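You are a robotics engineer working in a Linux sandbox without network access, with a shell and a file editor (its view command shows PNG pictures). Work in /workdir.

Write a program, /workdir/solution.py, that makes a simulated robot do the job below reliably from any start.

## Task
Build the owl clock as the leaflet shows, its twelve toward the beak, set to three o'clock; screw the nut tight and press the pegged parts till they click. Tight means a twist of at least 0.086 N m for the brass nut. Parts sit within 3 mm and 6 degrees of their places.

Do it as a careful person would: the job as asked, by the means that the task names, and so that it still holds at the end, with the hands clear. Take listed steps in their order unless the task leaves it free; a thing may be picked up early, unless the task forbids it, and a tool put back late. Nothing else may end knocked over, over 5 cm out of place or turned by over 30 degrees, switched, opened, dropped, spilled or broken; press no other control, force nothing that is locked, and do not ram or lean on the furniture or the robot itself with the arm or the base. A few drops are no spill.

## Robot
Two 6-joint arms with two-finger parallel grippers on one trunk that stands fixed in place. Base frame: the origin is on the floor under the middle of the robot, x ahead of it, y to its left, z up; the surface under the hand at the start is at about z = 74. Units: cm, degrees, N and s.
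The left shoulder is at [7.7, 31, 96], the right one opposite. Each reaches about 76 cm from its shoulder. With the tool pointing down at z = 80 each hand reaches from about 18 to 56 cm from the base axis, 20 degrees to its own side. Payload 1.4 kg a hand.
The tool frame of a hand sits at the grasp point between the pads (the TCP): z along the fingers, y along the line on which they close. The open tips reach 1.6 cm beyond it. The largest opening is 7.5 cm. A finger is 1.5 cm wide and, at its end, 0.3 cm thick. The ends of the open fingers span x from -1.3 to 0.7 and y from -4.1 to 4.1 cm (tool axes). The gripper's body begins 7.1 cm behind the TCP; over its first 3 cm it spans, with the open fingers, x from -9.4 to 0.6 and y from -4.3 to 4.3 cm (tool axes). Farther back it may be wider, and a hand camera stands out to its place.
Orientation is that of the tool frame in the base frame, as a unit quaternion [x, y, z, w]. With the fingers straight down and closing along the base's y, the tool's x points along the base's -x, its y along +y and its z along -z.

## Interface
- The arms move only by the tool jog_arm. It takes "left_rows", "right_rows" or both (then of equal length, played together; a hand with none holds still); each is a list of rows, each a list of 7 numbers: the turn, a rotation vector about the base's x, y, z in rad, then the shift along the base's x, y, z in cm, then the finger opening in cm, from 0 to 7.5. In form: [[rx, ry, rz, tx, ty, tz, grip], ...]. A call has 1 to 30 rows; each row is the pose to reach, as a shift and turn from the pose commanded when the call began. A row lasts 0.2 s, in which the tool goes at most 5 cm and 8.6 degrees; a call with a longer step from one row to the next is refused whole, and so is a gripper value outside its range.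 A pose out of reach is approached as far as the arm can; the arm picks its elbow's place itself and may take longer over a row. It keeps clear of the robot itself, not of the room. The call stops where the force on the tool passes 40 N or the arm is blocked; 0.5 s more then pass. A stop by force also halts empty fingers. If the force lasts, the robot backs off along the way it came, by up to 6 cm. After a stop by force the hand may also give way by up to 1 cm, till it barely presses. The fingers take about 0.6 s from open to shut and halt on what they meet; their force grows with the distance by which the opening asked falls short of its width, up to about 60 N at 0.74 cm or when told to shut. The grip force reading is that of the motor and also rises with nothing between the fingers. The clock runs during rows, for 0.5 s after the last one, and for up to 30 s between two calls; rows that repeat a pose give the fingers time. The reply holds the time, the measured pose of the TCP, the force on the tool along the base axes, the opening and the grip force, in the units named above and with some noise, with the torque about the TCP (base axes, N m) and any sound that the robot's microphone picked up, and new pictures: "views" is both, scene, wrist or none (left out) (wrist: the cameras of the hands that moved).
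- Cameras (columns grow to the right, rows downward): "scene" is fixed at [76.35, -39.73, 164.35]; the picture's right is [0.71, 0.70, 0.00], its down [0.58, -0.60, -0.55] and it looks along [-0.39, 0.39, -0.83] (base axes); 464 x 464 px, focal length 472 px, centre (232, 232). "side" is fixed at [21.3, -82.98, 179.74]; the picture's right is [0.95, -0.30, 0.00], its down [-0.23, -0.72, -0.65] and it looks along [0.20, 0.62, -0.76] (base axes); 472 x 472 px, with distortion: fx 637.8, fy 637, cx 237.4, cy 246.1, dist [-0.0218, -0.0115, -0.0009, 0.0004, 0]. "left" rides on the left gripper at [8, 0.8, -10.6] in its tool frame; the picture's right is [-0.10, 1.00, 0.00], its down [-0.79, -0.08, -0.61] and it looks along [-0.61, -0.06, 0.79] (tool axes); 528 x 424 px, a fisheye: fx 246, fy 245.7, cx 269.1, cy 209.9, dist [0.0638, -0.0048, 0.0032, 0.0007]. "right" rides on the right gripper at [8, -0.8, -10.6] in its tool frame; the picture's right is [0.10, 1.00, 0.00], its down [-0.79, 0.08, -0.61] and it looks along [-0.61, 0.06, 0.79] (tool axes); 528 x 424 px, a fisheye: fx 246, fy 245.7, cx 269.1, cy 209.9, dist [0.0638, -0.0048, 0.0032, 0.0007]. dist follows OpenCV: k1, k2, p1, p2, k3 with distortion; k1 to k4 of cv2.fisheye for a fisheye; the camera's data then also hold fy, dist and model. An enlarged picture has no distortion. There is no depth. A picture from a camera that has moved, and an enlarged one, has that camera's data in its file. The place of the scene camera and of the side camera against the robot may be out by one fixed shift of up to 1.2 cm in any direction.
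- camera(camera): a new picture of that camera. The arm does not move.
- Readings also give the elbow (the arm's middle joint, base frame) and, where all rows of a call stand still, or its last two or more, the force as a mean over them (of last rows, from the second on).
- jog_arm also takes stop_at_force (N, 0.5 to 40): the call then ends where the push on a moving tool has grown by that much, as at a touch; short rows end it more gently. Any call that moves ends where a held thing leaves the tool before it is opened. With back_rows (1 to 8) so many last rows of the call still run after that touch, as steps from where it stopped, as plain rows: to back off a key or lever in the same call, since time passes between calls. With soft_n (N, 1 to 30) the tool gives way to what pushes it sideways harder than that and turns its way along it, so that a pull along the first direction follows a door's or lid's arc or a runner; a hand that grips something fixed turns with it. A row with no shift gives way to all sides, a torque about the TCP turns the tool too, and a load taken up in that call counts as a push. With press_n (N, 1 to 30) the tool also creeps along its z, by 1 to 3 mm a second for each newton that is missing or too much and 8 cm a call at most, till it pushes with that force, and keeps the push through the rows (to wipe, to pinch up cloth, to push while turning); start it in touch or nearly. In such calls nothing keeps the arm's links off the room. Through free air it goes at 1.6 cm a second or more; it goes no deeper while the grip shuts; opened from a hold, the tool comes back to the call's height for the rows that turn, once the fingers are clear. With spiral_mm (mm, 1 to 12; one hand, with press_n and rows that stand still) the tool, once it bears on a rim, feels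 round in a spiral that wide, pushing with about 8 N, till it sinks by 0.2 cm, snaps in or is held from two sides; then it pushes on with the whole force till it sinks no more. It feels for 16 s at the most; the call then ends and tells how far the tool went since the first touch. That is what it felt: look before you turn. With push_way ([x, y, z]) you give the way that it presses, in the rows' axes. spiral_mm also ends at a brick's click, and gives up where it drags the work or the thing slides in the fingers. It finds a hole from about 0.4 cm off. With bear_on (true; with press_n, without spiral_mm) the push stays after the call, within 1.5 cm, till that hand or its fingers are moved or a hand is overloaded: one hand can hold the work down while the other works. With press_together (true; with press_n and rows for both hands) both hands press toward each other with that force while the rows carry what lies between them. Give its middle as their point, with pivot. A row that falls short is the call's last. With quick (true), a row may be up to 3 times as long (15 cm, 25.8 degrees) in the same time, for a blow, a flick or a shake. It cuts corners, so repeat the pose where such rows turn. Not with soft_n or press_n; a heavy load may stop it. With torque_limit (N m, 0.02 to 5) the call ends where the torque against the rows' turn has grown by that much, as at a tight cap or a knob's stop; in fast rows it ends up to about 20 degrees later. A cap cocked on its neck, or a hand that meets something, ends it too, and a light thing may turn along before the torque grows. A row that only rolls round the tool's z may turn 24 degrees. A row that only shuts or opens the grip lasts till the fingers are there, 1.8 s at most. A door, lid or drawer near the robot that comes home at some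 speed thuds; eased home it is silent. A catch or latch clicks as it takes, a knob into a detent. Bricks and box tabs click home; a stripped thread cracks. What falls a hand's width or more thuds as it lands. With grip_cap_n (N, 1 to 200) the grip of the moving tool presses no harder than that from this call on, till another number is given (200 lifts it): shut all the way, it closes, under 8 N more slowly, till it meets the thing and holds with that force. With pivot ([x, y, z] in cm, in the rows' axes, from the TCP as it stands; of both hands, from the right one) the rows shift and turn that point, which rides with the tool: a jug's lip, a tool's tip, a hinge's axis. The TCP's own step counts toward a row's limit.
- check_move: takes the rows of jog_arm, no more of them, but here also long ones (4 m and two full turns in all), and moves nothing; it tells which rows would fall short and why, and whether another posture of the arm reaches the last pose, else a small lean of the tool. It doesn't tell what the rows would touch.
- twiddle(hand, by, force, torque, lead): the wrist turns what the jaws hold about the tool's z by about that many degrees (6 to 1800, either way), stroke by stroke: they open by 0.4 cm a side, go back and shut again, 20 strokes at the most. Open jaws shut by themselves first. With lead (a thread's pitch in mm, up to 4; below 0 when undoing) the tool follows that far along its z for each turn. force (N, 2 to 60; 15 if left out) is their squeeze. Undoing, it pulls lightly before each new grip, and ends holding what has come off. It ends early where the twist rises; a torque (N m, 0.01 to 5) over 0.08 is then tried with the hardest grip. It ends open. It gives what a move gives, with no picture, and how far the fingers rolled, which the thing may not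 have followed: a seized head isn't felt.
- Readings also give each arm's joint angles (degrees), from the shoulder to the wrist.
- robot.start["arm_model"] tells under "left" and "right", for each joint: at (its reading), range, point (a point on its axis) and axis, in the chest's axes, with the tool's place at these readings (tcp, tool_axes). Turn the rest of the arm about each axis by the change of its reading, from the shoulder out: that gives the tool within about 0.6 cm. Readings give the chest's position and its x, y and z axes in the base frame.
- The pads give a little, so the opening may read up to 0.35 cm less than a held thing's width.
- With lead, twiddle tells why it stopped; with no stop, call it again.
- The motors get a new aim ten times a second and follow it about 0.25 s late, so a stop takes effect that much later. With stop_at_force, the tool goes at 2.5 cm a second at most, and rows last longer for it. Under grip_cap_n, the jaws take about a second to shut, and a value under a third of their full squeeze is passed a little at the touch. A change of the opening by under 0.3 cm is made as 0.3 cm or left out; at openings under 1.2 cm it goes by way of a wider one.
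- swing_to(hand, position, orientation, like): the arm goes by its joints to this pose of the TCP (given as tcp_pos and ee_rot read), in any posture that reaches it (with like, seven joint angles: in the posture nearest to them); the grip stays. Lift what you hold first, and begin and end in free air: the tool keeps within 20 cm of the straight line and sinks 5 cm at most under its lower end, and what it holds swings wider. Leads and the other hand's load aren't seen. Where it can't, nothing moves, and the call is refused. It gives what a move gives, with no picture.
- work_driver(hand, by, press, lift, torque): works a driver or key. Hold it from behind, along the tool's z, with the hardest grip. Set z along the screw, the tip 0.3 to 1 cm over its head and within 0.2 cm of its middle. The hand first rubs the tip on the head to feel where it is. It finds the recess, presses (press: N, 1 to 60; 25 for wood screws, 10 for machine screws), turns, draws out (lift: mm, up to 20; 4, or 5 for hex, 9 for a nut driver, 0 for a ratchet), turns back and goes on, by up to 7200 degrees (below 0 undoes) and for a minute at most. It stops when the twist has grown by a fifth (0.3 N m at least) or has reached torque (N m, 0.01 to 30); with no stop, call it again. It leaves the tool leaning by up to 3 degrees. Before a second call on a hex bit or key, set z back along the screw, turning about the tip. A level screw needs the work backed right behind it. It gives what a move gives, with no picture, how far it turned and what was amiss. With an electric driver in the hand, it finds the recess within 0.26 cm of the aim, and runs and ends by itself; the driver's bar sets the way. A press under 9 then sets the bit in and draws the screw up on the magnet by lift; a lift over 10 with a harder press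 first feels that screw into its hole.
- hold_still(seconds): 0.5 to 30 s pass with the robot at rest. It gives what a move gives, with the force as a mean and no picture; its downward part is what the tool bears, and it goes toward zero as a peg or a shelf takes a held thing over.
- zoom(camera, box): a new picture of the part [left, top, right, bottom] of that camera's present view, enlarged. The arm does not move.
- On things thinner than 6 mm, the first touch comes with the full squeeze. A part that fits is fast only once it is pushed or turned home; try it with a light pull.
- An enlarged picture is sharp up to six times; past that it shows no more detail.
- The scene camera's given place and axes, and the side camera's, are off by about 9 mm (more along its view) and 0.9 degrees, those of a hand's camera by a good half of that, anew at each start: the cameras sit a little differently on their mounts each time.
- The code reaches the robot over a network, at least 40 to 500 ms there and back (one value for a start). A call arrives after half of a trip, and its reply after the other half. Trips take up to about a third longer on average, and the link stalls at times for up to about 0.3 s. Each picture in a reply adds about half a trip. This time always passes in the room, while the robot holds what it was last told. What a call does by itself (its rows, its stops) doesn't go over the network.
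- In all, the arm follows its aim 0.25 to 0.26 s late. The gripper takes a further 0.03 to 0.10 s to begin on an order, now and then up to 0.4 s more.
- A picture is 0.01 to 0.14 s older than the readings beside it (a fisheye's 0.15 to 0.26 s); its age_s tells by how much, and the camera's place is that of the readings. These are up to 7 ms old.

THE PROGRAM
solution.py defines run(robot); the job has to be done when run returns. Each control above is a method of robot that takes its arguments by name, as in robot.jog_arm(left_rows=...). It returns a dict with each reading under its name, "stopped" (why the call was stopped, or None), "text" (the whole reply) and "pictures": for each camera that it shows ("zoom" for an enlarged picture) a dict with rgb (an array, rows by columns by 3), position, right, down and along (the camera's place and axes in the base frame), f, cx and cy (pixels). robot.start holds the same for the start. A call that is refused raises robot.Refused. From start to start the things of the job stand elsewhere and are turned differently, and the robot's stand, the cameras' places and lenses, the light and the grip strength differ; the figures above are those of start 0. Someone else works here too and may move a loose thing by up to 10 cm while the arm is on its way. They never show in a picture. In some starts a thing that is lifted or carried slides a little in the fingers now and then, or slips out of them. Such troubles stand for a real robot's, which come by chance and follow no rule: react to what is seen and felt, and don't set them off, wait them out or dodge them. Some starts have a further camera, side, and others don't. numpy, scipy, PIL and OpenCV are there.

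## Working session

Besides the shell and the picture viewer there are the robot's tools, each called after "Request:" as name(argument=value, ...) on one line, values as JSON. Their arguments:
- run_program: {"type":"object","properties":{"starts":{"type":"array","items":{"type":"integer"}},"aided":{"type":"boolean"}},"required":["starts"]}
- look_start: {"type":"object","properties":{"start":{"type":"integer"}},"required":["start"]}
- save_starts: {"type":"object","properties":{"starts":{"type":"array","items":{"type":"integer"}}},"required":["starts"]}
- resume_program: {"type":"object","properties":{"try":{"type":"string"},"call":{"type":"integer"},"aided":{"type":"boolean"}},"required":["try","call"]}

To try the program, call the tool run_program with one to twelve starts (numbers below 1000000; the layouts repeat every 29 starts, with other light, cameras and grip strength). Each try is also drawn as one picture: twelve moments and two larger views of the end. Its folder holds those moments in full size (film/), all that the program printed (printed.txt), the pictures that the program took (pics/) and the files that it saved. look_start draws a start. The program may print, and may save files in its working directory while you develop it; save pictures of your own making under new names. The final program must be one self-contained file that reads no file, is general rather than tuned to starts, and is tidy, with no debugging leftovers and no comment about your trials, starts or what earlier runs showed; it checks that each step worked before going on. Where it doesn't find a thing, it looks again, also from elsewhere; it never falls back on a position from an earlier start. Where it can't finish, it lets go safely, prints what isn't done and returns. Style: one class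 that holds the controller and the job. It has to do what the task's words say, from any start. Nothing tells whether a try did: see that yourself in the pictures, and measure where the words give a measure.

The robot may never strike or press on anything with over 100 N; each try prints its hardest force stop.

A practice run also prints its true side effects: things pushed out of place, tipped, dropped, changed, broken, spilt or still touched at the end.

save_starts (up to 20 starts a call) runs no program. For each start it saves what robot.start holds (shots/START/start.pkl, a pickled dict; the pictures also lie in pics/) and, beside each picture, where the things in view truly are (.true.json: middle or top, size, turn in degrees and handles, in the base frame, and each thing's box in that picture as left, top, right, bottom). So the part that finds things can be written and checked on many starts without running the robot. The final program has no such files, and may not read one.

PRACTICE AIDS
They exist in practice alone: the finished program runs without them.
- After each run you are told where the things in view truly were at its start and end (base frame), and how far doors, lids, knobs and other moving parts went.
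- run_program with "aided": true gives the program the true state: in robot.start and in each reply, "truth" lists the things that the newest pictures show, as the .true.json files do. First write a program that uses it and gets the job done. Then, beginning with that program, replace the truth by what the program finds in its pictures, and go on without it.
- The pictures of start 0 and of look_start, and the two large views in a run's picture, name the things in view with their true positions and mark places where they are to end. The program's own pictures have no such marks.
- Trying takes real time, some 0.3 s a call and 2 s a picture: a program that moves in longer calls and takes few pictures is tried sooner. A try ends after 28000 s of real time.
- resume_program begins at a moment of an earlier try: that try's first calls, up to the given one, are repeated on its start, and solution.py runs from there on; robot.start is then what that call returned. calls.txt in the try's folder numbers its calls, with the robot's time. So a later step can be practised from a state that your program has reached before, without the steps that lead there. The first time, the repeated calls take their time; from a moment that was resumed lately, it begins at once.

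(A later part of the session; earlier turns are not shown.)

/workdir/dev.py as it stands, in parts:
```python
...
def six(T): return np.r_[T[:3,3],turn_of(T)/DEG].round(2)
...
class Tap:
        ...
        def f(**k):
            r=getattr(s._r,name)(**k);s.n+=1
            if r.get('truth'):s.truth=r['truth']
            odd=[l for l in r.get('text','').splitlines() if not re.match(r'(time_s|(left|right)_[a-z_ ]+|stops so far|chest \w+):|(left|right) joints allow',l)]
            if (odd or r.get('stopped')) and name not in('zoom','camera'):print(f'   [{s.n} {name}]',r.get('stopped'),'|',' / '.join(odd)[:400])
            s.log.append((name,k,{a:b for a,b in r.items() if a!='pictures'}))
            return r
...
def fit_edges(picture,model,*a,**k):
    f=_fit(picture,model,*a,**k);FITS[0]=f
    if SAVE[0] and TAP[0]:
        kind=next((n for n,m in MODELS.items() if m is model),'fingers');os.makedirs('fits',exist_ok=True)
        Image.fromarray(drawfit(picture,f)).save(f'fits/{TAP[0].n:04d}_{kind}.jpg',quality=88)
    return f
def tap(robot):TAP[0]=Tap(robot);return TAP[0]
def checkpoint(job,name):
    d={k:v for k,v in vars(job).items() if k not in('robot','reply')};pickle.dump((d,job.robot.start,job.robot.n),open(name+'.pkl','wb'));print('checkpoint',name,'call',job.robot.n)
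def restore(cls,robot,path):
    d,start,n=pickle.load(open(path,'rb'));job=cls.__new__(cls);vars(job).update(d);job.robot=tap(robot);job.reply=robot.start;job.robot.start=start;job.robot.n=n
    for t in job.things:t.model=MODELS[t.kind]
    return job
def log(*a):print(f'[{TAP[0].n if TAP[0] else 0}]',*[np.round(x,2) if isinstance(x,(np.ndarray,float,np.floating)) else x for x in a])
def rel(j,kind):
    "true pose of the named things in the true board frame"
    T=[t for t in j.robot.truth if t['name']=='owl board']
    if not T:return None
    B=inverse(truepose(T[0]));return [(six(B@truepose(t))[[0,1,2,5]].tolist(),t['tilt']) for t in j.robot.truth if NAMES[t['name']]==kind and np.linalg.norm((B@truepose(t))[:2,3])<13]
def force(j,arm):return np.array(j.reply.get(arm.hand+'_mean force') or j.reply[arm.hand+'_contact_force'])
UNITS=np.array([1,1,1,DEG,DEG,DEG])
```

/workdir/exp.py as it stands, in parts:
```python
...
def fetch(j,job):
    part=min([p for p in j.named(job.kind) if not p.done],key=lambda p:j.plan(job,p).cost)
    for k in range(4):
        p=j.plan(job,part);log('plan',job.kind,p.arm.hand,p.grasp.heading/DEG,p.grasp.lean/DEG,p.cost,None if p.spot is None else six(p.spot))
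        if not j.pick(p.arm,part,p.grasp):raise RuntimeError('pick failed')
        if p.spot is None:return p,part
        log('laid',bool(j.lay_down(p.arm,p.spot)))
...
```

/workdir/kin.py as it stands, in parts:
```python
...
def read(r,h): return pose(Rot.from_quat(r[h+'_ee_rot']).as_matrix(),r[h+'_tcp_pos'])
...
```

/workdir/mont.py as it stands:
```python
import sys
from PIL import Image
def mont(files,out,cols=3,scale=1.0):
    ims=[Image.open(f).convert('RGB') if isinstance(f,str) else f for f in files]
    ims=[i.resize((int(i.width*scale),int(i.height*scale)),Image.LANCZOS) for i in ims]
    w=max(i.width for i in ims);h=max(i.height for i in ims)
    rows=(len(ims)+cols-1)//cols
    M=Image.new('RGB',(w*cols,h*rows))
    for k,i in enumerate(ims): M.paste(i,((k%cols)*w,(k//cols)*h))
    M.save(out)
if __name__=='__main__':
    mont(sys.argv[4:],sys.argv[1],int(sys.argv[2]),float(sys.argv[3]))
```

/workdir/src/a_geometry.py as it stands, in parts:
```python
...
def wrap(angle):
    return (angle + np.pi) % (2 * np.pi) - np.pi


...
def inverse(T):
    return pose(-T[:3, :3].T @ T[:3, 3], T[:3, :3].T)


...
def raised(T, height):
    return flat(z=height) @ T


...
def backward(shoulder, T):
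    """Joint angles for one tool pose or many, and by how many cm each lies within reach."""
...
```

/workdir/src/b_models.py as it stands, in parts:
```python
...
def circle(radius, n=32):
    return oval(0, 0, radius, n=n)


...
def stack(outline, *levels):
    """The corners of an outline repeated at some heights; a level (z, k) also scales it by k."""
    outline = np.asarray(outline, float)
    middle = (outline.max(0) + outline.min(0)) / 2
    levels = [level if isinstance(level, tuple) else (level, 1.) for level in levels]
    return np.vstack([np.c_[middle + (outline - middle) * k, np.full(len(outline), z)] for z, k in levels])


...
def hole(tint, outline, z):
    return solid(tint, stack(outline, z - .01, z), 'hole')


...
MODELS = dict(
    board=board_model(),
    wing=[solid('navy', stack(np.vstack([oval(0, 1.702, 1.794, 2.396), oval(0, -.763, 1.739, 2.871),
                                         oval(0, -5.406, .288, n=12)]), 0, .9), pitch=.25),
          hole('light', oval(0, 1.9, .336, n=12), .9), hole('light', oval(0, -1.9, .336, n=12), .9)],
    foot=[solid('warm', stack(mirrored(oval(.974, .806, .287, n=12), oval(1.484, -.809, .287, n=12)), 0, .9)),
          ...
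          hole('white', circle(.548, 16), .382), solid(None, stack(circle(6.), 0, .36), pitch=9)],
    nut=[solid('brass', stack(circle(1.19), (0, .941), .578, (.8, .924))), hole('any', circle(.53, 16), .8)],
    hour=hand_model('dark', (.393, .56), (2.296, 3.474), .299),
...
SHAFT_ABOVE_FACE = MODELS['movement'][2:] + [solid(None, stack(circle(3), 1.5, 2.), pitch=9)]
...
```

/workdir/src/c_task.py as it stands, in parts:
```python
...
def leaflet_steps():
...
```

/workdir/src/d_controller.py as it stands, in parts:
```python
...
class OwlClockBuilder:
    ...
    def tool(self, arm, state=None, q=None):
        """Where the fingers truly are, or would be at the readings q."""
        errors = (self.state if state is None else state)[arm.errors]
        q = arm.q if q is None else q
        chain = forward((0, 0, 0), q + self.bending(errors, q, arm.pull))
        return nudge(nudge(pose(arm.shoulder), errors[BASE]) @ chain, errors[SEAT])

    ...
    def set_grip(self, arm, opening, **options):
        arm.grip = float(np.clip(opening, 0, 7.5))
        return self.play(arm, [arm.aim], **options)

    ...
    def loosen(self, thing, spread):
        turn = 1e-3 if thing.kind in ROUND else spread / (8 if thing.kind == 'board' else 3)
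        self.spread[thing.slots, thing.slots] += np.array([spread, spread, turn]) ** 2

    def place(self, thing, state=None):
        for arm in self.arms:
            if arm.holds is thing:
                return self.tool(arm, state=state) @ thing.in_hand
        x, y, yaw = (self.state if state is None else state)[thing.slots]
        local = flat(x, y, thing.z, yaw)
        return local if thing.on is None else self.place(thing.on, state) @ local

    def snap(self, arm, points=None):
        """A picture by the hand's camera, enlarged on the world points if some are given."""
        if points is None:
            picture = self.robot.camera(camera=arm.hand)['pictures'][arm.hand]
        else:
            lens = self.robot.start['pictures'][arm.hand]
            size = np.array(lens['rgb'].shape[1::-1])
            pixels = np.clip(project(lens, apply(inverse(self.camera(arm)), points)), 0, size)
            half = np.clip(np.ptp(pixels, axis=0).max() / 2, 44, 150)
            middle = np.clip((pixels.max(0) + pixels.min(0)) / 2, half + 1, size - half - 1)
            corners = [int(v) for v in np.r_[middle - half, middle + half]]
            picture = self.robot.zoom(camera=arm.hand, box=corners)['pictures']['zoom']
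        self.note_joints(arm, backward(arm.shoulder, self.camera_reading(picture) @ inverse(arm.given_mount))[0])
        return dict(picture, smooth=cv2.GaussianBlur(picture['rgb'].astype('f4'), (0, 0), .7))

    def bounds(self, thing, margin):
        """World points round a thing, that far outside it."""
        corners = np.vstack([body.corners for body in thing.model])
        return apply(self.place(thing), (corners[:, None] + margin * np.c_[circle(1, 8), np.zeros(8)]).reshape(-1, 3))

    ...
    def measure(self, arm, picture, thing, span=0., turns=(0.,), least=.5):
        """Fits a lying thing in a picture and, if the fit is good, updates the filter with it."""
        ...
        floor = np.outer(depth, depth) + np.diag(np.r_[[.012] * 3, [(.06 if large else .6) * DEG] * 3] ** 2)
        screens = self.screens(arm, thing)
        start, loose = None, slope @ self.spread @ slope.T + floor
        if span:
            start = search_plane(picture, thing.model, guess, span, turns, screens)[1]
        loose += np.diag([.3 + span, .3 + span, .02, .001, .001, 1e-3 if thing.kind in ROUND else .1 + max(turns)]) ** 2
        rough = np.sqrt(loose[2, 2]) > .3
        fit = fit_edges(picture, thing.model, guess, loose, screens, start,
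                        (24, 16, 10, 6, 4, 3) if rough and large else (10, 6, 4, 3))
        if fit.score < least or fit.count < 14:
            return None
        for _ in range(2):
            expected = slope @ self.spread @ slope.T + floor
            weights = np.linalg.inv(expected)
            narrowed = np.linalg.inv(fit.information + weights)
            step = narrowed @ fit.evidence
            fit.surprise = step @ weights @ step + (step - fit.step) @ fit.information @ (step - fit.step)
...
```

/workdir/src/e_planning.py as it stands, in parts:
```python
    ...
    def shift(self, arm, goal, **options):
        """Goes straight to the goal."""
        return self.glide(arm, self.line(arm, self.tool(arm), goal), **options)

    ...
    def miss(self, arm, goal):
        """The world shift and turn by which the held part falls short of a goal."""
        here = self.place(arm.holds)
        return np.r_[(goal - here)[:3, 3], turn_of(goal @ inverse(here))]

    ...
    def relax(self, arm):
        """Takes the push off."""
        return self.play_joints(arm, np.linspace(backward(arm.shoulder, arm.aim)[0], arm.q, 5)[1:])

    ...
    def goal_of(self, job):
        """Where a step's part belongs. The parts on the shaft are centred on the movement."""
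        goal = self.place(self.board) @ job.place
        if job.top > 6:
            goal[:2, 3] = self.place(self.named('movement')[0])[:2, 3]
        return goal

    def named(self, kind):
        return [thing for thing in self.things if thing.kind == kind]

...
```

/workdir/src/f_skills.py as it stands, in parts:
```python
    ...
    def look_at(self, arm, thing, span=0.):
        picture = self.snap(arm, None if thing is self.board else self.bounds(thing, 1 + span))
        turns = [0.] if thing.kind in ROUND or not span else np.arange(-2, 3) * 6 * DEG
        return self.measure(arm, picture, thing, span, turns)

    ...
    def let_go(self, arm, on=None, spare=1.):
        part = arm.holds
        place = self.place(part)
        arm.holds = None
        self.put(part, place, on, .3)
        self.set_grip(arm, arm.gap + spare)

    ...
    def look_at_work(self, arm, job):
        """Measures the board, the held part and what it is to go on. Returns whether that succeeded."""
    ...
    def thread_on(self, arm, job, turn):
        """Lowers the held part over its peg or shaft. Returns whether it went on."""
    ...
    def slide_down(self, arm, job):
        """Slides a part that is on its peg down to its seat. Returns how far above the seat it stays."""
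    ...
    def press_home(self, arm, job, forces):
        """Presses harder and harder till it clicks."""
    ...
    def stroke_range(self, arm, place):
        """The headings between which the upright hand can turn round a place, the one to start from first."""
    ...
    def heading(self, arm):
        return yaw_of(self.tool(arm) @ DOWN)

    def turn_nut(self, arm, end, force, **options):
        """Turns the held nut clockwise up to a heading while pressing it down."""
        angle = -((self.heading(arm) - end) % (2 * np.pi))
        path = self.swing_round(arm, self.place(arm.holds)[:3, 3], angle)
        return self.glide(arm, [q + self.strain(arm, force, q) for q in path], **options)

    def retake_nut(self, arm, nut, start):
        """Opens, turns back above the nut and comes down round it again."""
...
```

```bash
cd /workdir && cat runs/020_start0/printed.txt | grep -v approach | cut -c1-300 | head -120
```

```text
[690] plan face left 90.0 8.0 0.09 None
[694] pick hover [-0.48 -0.09 -1.53]
[696] pick hover [-0.1   0.07 -1.36]
[699] pick at [-0.05 -0.14 -0.08  0.09 -0.22  0.02]
[700] gap 0.59 0.6 31.2
[701] in hand [-0.04  0.23 -0.03 -0.15  0.42 -3.58]
[703] lifted [-0.02  0.18  0.02  0.05  0.78 -3.83] 0.97
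[706]   look [0.99, 0.85, None]
[709]   look [0.99, 0.85, None]
[709] lined up 0 [-0.06 -0.06  0.   -0.19 -0.62 -0.21] -0.47
[710] dipped [ 0.23 -0.18  0.7  -0.8  -1.38 -0.28]
[711] slid [-0.03  0.03 -1.04] [ 0.4 -1.   6.5]
[712] slid [-0.09  0.02 -0.72] [ 1.3 -0.6  7.2]
[713] slid [-0.08  0.02 -0.46] [-2.8  0.1  7.7]
[714] slid [-0.09  0.02 -0.43] [ 1.6 -0.6  8.2]
[715] slid [0.12 0.02 0.  ] [ 0.  -1.6  6.2]
[717]   look [0.96, 0.88, None]
[717] [ 0.06 -0.06 -0.25 -3.18 -2.09  0.08] [([0.07, 0.1, 2.5, 0.0], 4)]
[722] DONE face 0.95 0.9 [-0.19  0.14  2.8   0.    0.    0.71] [-0.11  0.09  1.2   0.    0.    7.39] [([-0.05, 0.02, 2.9, 0.0], 0)] [([-0.05, 0.03, 1.3, 0.0], 0)]
[722] plan nut left 120.0 0.0 0.25 None
[726] pick hover [ 0.19 -0.04 -1.17]
[727] pick at [-0.   -0.04  0.05  0.28 -0.12 -0.32]
[728] gap 2.31 2.4 29.5
[729] in hand [-0.02  0.06  0.12  0.15  0.13 -0.18]
[731] lifted [-0.02  0.05  0.14  0.32  0.   -0.18] 0.72
[734]   look [0.83, 0.92, 0.84]
[737]   look [0.75, 0.91, 0.96]
[743]   look [0.77, 0.91, 0.91]
[748]   look [0.77, 0.91, 0.97]
[751]   look [0.76, 0.91, 0.97]
[754]   look [0.77, 0.91, 0.98]
[757]   look [0.77, 0.91, 0.95]
[757] lined up 10 [ 0.1  -0.1   0.   -0.62 -0.7  -0.04] -0.5
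[758] dipped [ 0.32 -0.28  0.79 -1.3  -1.77 -0.06]
[759] slid [-0.06 -0.1  -0.75] [-1.1 -0.1  7. ]
[761]   look [0.5, 0.92, 0.74]
[761] [  0.    -0.15  -0.79   0.18  -1.31 120.02] [([0.05, 0.0, 3.9, -120.0], 0)]
[761] range 79.37 -140.63 -81.41
[762] turned -59.41 [  -0.01    0.12    3.94   -1.59    1.68 -179.42] [ 4.5 -4.3  2.8] [0.02, 0.15, 0.09]
[764]    truth [([0.05, 0.0, 3.9, 180.0], 0)] [([0.05, 0.0, 2.9, -1.0], 0)] [([0.04, 0.01, 1.3, -1.0], 0)] [-82.0]
[772] retake None None [ 0.19  0.02 -0.04  0.43 -0.17  0.08]
[774]    truth [([0.05, 0.0, 3.9, 180.0], 0)] [([0.16, 0.09, 2.9, 0.0], 0)] [([0.04, 0.01, 1.3, -1.0], 0)] gap 2.27
[776] turned 139.99 [  0.08  -0.12   3.92  -0.99  -0.39 -39.36] [ 3.3 -3.2  2.6] [0.0, -0.02, 0.07]
[778]    truth [([0.05, 0.0, 3.8, -41.0], 0)] [([0.07, 0.1, 2.9, 0.0], 0)] [([0.04, 0.01, 1.3, -1.0], 0)] [-82.0]
[786] retake 0.53 [-0.07  0.14 -0.16] [-0.02 -0.16 -0.07  0.05  0.02 -0.03]
[788]    truth [([0.05, 0.0, 3.8, -41.0], 0)] [([0.07, 0.1, 2.9, 1.0], 0)] [([0.05, 0.01, 1.3, 0.0], 0)] gap 2.29
[790] turned 139.97 [  0.03   0.11   3.87   0.     0.09 100.53] [ 4.9 -3.6  1.6] [0.02, 0.01, 0.08]
[792]    truth [([0.05, 0.0, 3.7, 101.0], 0)] [([0.05, 0.0, 2.9, 0.0], 0)] [([0.04, 0.01, 1.3, -1.0], 0)] [-82.0]
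[800] retake None None [-0.05 -0.   -0.02  0.13  0.03 -0.24]
[802]    truth [([0.05, 0.0, 3.7, 101.0], 1)] [([0.16, 0.09, 2.8, 0.0], 1)] [([0.04, 0.01, 1.3, -1.0], 1)] gap 2.31
[804] turned 140.2 [   0.02    0.16    3.8    -0.05    0.05 -119.39] [ 3.4 -2.9  2.1] [0.06, 0.03, 0.08]
[806]    truth [([0.05, 0.0, 3.7, -118.0], 0)] [([0.15, -0.01, 2.9, 0.0], 0)] [([0.04, 0.01, 1.3, -1.0], 0)] [-82.0]
[815] retake None None [-0.01  0.14  0.25 -0.25 -0.1  -0.05]
[817]    truth [([0.05, 0.0, 3.7, -118.0], 1)] [([0.16, 0.09, 2.8, 0.0], 1)] [([0.04, 0.01, 1.3, -1.0], 1)] gap 2.29
[819] turned 140.56 [ 0.06  0.14  3.77 -0.02  0.21 21.26] [ 5.2 -3.8  0.7] [0.03, 0.05, 0.09]
[821]    truth [([0.05, 0.0, 3.6, 21.0], 0)] [([0.15, -0.01, 2.9, 0.0], 0)] [([0.04, 0.01, 1.3, -1.0], 0)] [-82.0]
[831] retake None None [-0.08  0.03  0.03  0.02 -0.13 -0.08]
[833]    truth [([0.07, 0.1, 3.6, 22.0], 2)] [([0.16, 0.09, 2.7, 0.0], 2)] [([0.05, 0.11, 1.2, -1.0], 2)] gap 2.27
[835] turned 140.5 [  0.05   0.12   3.7    0.36   0.11 161.7 ] [ 4.4 -3.7  0.9] [0.05, 0.04, 0.05]
[837]    truth [([0.05, 0.0, 3.6, 164.0], 0)] [([0.15, -0.01, 2.9, -1.0], 0)] [([0.04, 0.01, 1.3, -1.0], 0)] [-82.0]
[846] retake None None [-0.06  0.04 -0.06  0.02  0.17  0.14]
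[848]    truth [([0.04, -0.09, 3.6, 164.0], 0)] [([0.15, -0.01, 2.9, -1.0], 0)] [([0.02, -0.09, 1.3, -1.0], 0)] gap 2.31
[850] turned 140.77 [  0.05   0.11   3.61  -0.12   0.24 -57.6 ] [ 3.8 -3.6  3.1] [0.02, -0.05, 0.09]
[852]    truth [([0.05, 0.0, 3.5, -55.0], 0)] [([0.15, -0.01, 2.9, -1.0], 0)] [([0.04, 0.01, 1.3, -1.0], 0)] [-82.0]
[862] retake None None [-0.04  0.11  0.   -0.32  0.02 -0.1 ]
[864]    truth [([0.05, 0.0, 3.5, -55.0], 1)] [([0.16, 0.09, 2.8, 0.0], 1)] [([0.05, 0.01, 1.3, 0.0], 1)] gap 2.31
[866] turned 140.23 [ 0.12  0.1   3.57  0.24  0.33 82.59] [ 4.3 -3.   1.2] [0.04, 0.06, 0.09]
[868]    truth [([0.05, 0.0, 3.5, 85.0], 0)] [([0.15, -0.01, 2.9, -1.0], 0)] [([0.04, 0.01, 1.3, -1.0], 0)] [-82.0]
[876] retake None None [ 0.13 -0.09 -0.07 -0.04  0.07 -0.  ]
[878]    truth [([0.05, 0.0, 3.5, 86.0], 0)] [([0.16, 0.09, 2.9, 0.0], 0)] [([0.05, 0.01, 1.3, 0.0], 0)] gap 2.27
[880] turned 140.43 [   0.11    0.09    3.5    -0.39   -0.07 -137.1 ] [ 3.2 -3.7  2.4] [-0.01, 0.0, 0.09]
[882]    truth [([0.05, 0.0, 3.4, -133.0], 0)] [([0.15, -0.01, 2.9, -1.0], 0)] [([0.04, 0.01, 1.3, -1.0], 0)] [-82.0]
[890] retake None None [ 0.05 -0.06 -0.05  0.31  0.05 -0.03]
[892]    truth [([0.05, 0.0, 3.4, -133.0], 0)] [([0.16, 0.09, 2.9, 0.0], 0)] [([0.05, 0.01, 1.3, 0.0], 0)] gap 2.31
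```

```bash
cd /workdir/runs/020_start0; ls fits | grep -E '^0(77|78|87|88|89)' | tr '\n' ' '; python3 ../../mont.py ../../tmp/a.png 4 1 $(ls fits/*nut.jpg | tail -14 | head -4) fits/0761_nut.jpg fits/0761_movement.jpg fits/0757_movement.jpg fits/0722_movement.jpg
```

```text
0770_board.jpg 0771_nut.jpg 0774_nut.jpg 0784_board.jpg 0785_nut.jpg 0788_nut.jpg 0874_board.jpg 0875_nut.jpg 0878_nut.jpg 0888_board.jpg 0889_nut.jpg 0892_nut.jpg Traceback (most recent call last):
  File "/workdir/runs/020_start0/../../mont.py", line 12, in <module>
    mont(sys.argv[4:],sys.argv[1],int(sys.argv[2]),float(sys.argv[3]))
    ~~~~^^^^^^^^^^^^^^^^^^^^^^^^^^^^^^^^^^^^^^^^^^^^^^^^^^^^^^^^^^^^^^
  File "/workdir/runs/020_start0/../../mont.py", line 4, in mont
    ims=[Image.open(f).convert('RGB') if isinstance(f,str) else f for f in files]
         ~~~~~~~~~~^^^
    fp = builtins.open(filename, "rb")
FileNotFoundError: [Errno 2] No such file or directory: 'fits/0761_movement.jpg'
```

View /workdir/tmp/a.png

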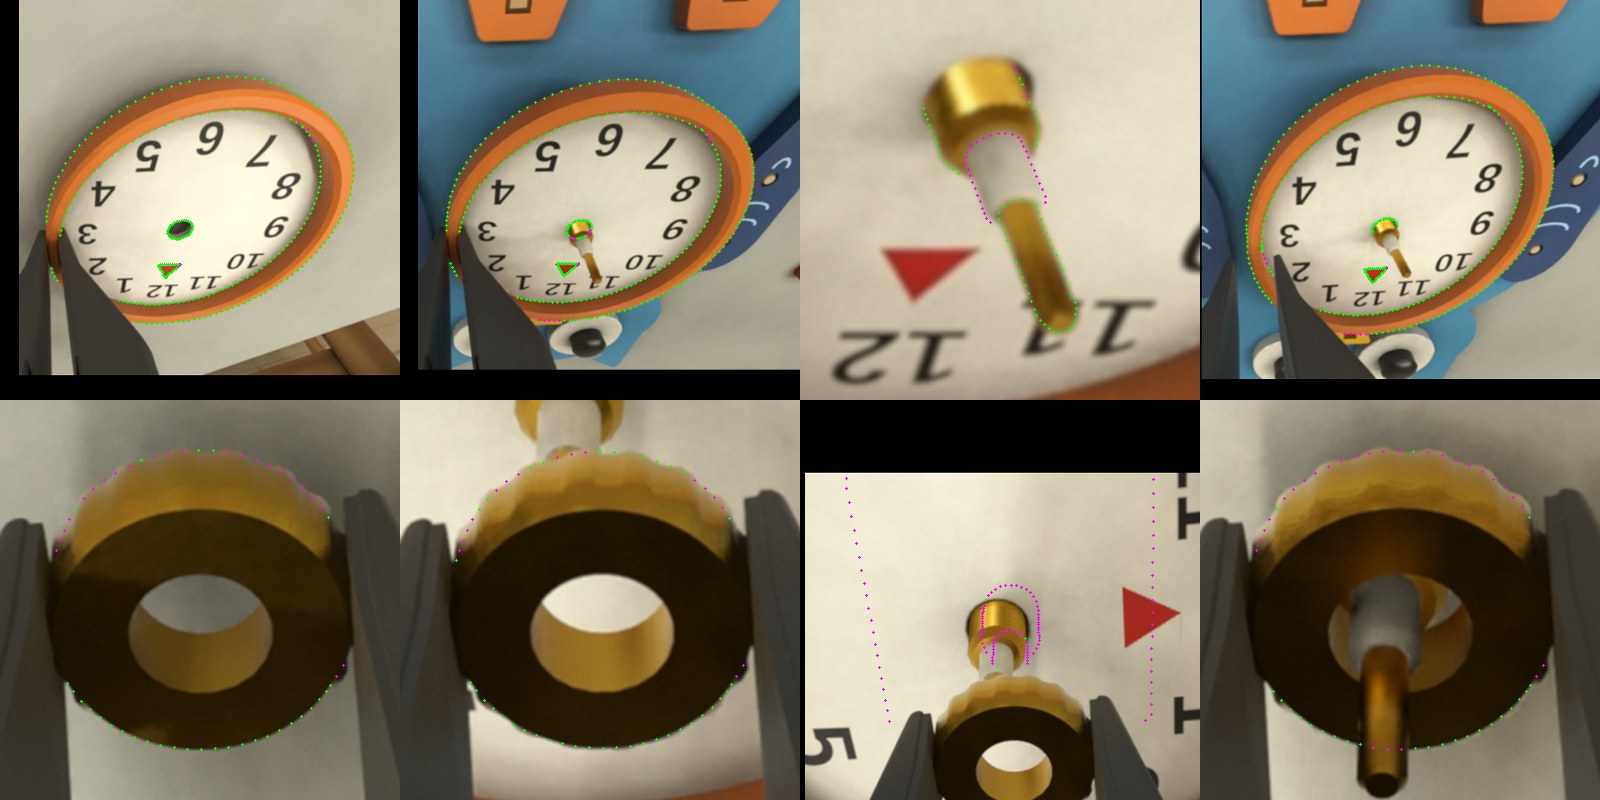

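```bash
cd /workdir/runs/020_start0; ls fits | grep -E '^0(72|75|76)' | tr '\n' ' '; python3 ../../mont.py ../../tmp/a.png 4 .8 fits/0771_nut.jpg fits/0774_nut.jpg fits/0875_nut.jpg fits/0892_nut.jpg fits/0761_nut.jpg fits/0761_fingers.jpg fits/0757_fingers.jpg fits/0722_fingers.jpg
```

```text
0720_board.jpg 0721_face.jpg 0722_fingers.jpg 0724_nut.jpg 0726_nut.jpg 0729_nut.jpg 0750_board.jpg 0751_fingers.jpg 0751_nut.jpg 0753_board.jpg 0754_fingers.jpg 0754_nut.jpg 0756_board.jpg 0757_fingers.jpg 0757_nut.jpg 0760_board.jpg 0761_fingers.jpg 0761_nut.jpg 
```

View /workdir/tmp/a.png

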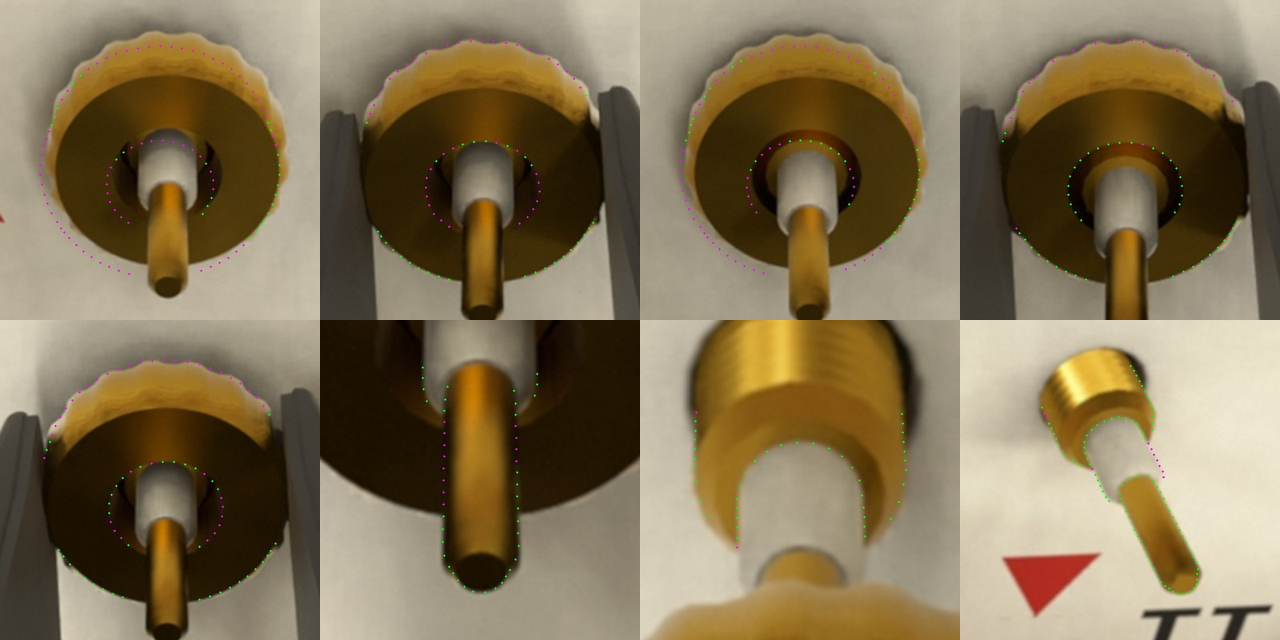

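```bash
cd /workdir
cat > ed.py <<'E'
def sub(p,*pairs):
    s=open(p).read()
    for a,b in pairs:
        assert a in s,(p,a)
        s=s.replace(a,b,1)
    open(p,'w').write(s)
def between(p,a,b,new):
    s=open(p).read();i=s.index(a);k=s.index(b,i) if b else len(s)
    open(p,'w').write(s[:i]+new+s[k:])
E
python3 - <<'E'
from ed import *
sub('src/b_models.py',("""stack(circle(1.19), (0, .941), .578, (.8, .924))), hole('any', circle(.53, 16), .8)],""",
"""stack(circle(1.21), (0, .941), .578, (.8, .91)), pitch=.3),
         hole('any', circle(1.1), .8), hole('any', circle(.53, 16), .8)],"""))
sub('src/d_controller.py',("np.ptp(pixels, axis=0).max() / 2, 44, 150)","np.ptp(pixels, axis=0).max() / 2, 64, 150)"),
("(24, 16, 10, 6, 4, 3) if rough and large else (10, 6, 4, 3))","(24, 16, 10, 6, 4, 3) if rough and large else (10, 6, 4, 3) if large or span else (16, 10, 6, 4, 3))"))
sub('dev.py',("        kind=next((n for n,m in MODELS.items() if m is model),'fingers');","        kind=next((n for n,m in MODELS.items() if m is model),'shaft' if model is SHAFT_ABOVE_FACE else 'fingers');"),
("quality=88)\n","quality=88)\n        if f.score<.6:pickle.dump(({x:y for x,y in picture.items() if x!='smooth'},kind,a,k),open(f'fits/{TAP[0].n:04d}_{kind}.pkl','wb'))\n"),
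("    for t in job.things:t.model=MODELS[t.kind]\n","    for t in job.things:t.model=SHAFT_ABOVE_FACE if t.kind=='movement' and job.named('face')[0].done else MODELS[t.kind]\n"))
E
cat > solution.py <<'E'
import sys
sys.path.insert(0,'/workdir')
from exp import *
def run(robot):
    j=restore(OwlClockBuilder,robot,'/workdir/runs/018_start0/step9.pkl');j.steps=leaflet_steps();M=j.named('movement')[0]
    B=lambda t:six(inverse(j.place(j.board))@j.place(t))
    T=lambda:log('   truth',rel(j,'nut'),rel(j,'face'),rel(j,'movement'),[t['yaw'] for t in j.robot.truth if t['name']=='owl board'])
    for n,job in list(enumerate(j.steps))[10:]:
        p,part=fetch(j,job);arm=p.arm
        if not j.thread_on(arm,job,p.turn):log('FAILED');return
        j.slide_down(arm,job);j.look_at_work(arm,job);log(j.miss(arm,j.goal_of(job))/UNITS,rel(j,job.kind))
        if job.kind=='nut':
            nut=part;start,end=j.stroke_range(arm,j.place(nut))
            for k in range(14):
                h0=j.heading(arm);r=j.turn_nut(arm,end,3,speed=3,torque_limit=.06,hold=1)
                log('turned',(h0-j.heading(arm))%(2*np.pi)/DEG,B(nut),force(j,arm),r[arm.hand+'_ft_torque'])
                if not r['stopped']:j.relax(arm)
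                else:j.snap(arm,j.bounds(nut,1));T()
                j.let_go(arm,j.board,spare=2.5);j.loosen(nut,.1)
                j.retake_nut(arm,nut,start);j.set_grip(arm,0,grip_cap_n=15);nut.in_hand=inverse(j.tool(arm))@j.place(nut);arm.holds=nut;T()
                if r['stopped'] and k>7:break
            j.set_grip(arm,0,grip_cap_n=40)
            for k in range(14):
                h0=j.heading(arm);r=j.turn_nut(arm,h0-6*DEG,6,speed=1,hold=2);j.snap(arm,j.bounds(nut,1))
                log('step',wrap(h0-j.heading(arm))/DEG,force(j,arm),r[arm.hand+'_ft_torque'],(backward(arm.shoulder,arm.aim)[0]-arm.q)[5]/DEG);T()
            j.relax(arm)
        elif job.kind!='face':j.press_home(arm,job,(5,8,11,14,17,20,23))
        j.let_go(arm,j.board);part.done=True;M.model=SHAFT_ABOVE_FACE;j.loosen(M,.15)
        j.shift(arm,raised(j.tool(arm),3),hold=1);j.measure(arm,j.snap(arm),j.board);g=j.look_at(arm,M,.5)
        part.z=rel(j,job.kind)[0][0][2];f=j.look_at(arm,part,.5)
        log('DONE',job.kind,f and f.score,g and g.score,B(part),B(M),rel(j,job.kind),rel(j,'movement'),rel(j,'face'));checkpoint(j,f'step{n}')
E
```

```text
(no output)
```

Request:
resume_program(try="018_start0", call=690, aided=true)

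```text
start 0: the program ran to its end; ended at 2333 s after 497 calls; force stops 0; side effects: none; picture: runs/021_start0/film.png
truly, at the start (base frame, cm): owl board middle [42.3, 11.5, 75.4], turned -82.0 degrees; clock face middle [35.6, 58.2, 74.7], turned -36.0 degrees; eye disc middle [43.1, -7.9, 74.4], turned 108.0 degrees; eye disc middle [34.0, -17.5, 74.4], turned -165.0 degrees; clock movement middle [32.5, 40.9, 76.6], turned -1.0 degrees; brass nut middle [41.3, 44.9, 74.4], turned 159.0 degrees; hour hand middle [64.0, 26.0, 74.4], turned -113.0 degrees; minute hand middle [41.4, 31.7, 74.4], turned 53.0 degrees; centre cap middle [53.8, 44.8, 74.5], turned -7.0 degrees; owl wing middle [54.6, -8.1, 74.4], turned -112.0 degrees; owl pupil middle [64.0, -11.4, 74.7], turned 104.0 degrees; owl foot middle [60.0, -19.7, 74.5], turned 34.0 degrees; owl wing middle [46.9, -17.6, 74.4], turned -60.0 degrees; owl pupil middle [63.0, 5.2, 74.7], turned -121.0 degrees; owl foot middle [53.1, -27.2, 74.5], turned -144.0 degrees; owl beak middle [38.1, -36.2, 74.6], turned 2.0 degrees
truly, at the end (base frame, cm): owl board middle [42.3, 11.6, 75.4], turned -82.0 degrees; clock face middle [38.5, 11.1, 77.5], turned -133.0 degrees; eye disc middle [50.3, 9.0, 75.7], turned -54.0 degrees; eye disc middle [49.3, 16.2, 75.7], turned 172.0 degrees; clock movement middle [39.1, 11.2, 77.8], turned -82.0 degrees; brass nut middle [38.4, 11.0, 77.6], turned 103.0 degrees; hour hand middle [38.6, 9.7, 78.5], turned -81.0 degrees; minute hand middle [40.5, 11.3, 79.4], turned -82.0 degrees; centre cap middle [38.4, 11.0, 80.4], turned -97.0 degrees; owl wing middle [37.1, 19.8, 75.7], turned -82.0 degrees; owl pupil middle [49.3, 16.2, 76.8],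 turned -81.0 degrees; owl foot middle [29.6, 13.3, 75.7], turned -83.0 degrees; owl wing middle [39.5, 2.3, 75.7], turned -82.0 degrees; owl pupil middle [50.3, 9.0, 76.8], turned -155.0 degrees; owl foot middle [30.5, 6.6, 75.7], turned -83.0 degrees; owl beak middle [46.1, 12.1, 75.8], turned -84.0 degrees
.02 -0.04  0.09]
[1147]   look [0.74, 0.97, None, 0.9, 0.54, 0.75]
[1147] lined up 14 [-0.05 -0.03  0.   -0.42 -0.79  0.05] -0.42
[1148] dipped [-0.01 -0.01 -0.06 -0.4  -0.68  0.02]
[1149]     approach [-0.13  0.18 -0.08 -0.09 -0.   -0.26] [ 0.11  0.07 -0.08]
[1151]   look [0.87, 0.97, None, 0.89, 0.54, 0.82]
[1152]     approach [ 0.05 -0.15  0.04 -0.08 -0.05  0.08] [ 0.03 -0.08  0.08]
[1153]     approach [-0.22  0.1  -0.44  0.52  0.04  0.09] [0.16 0.17 0.11]
[1154]     approach [ 0.09  0.01 -0.18  0.14 -0.07  0.  ] [ 0.02 -0.1   0.06]
[1155]     approach [-0.04 -0.16  0.21 -0.19 -0.06 -0.1 ] [0.02 0.03 0.02]
[1157]   look [0.85, 0.97, 0.74, 0.87, 0.54, 0.83]
[1157] lined up 4 [-0.02  0.04  0.   -0.48 -0.68 -0.12] -0.49
[1158] dipped [-0.    0.09 -0.06 -0.37 -0.53 -0.01]
[1159]     approach [ 0.28 -0.22 -0.01  0.03  0.17  0.31] [-0.02 -0.17  0.14]
[1161]   look [0.85, 0.97, None, 0.85, 0.53, 0.79]
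[1162]     approach [-0.29 -0.12  0.67 -0.22 -0.27 -0.42] [-0.16  0.29 -0.18]
[1163]     approach [ 0.08  0.47 -0.65  0.24  0.05 -0.11] [ 0.18 -0.13 -0.03]
[1164]     approach [-0.22  0.25 -0.47  0.26 -0.05 -0.21] [0.22 0.09 0.04]
[1165]     approach [-0.2  -0.14  0.43 -0.35 -0.07  0.1 ] [ 0.02  0.17 -0.08]
[1166]     approach [ 0.06  0.02 -0.17 -0.04  0.05  0.  ] [ 0.11 -0.08  0.06]
[1167]     approach [ 0.06  0.29 -0.26  0.05 -0.05  0.21] [ 0.06 -0.1  -0.07]
[1168]     approach [ 0.16  0.02 -0.12  0.25  0.06  0.01] [-0.06 -0.07  0.04]
[1169]     approach [ 0.1   0.18 -0.27  0.04  0.04  0.21] [ 0.09 -0.12 -0.01]
[1170]     approach [-0.08  0.28 -0.57  0.44  0.03 -0.18] [0.13 0.02 0.05]
[1171]     approach [-0.08  0.16 -0.5   0.53  0.03  0.02] [0.07 0.04 0.1 ]
[1173]   look [0.82, 0.97, None, 0.87, 0.54, 0.77]
[1173] lined up 10 [ 0.03  0.07  0.   -0.2  -0.54  0.13] -0.42
[1174] dipped [ 0.09  0.04  0.39 -0.3  -0.8   0.01]
[1175] slid [ 0.14 -0.12 -0.24] [-5.9  2.9  5.4]
[1177]   look [0.93, 0.96, None, 0.89, 0.55, 0.95]
[1177] [ 0.09 -0.05 -0.28 -0.02 -1.02 14.99] [([-0.05, 0.02, 5.9, -15.0], 1)]
[1178] push 5 [-0.9  1.2  8.6] [ 0.1  -0.11 -0.22]
[1179] push 8 [-0.6  0.  13.1] [ 0.17 -0.05 -0.15]
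[1180] push 11 [ 0.5  0.2 15.6] [ 0.19 -0.04 -0.11]
   [1181 jog_arm] None | heard: snap
[1181] push 14 [-1.3  0.7 16.5] [ 0.21 -0.12  0.12]
[1187] DONE cap 0.95 None [  0.02   0.01   5.8    0.     0.   -15.09] [ 0.01  0.02  1.2   0.    0.   -5.41] [([0.05, 0.0, 5.8, -15.0], 0)] [([-0.05, 0.03, 1.2, 0.0], 0)] [([-0.03, 0.12, 2.8, -51.0], 0)]
checkpoint step14 call 1187
```

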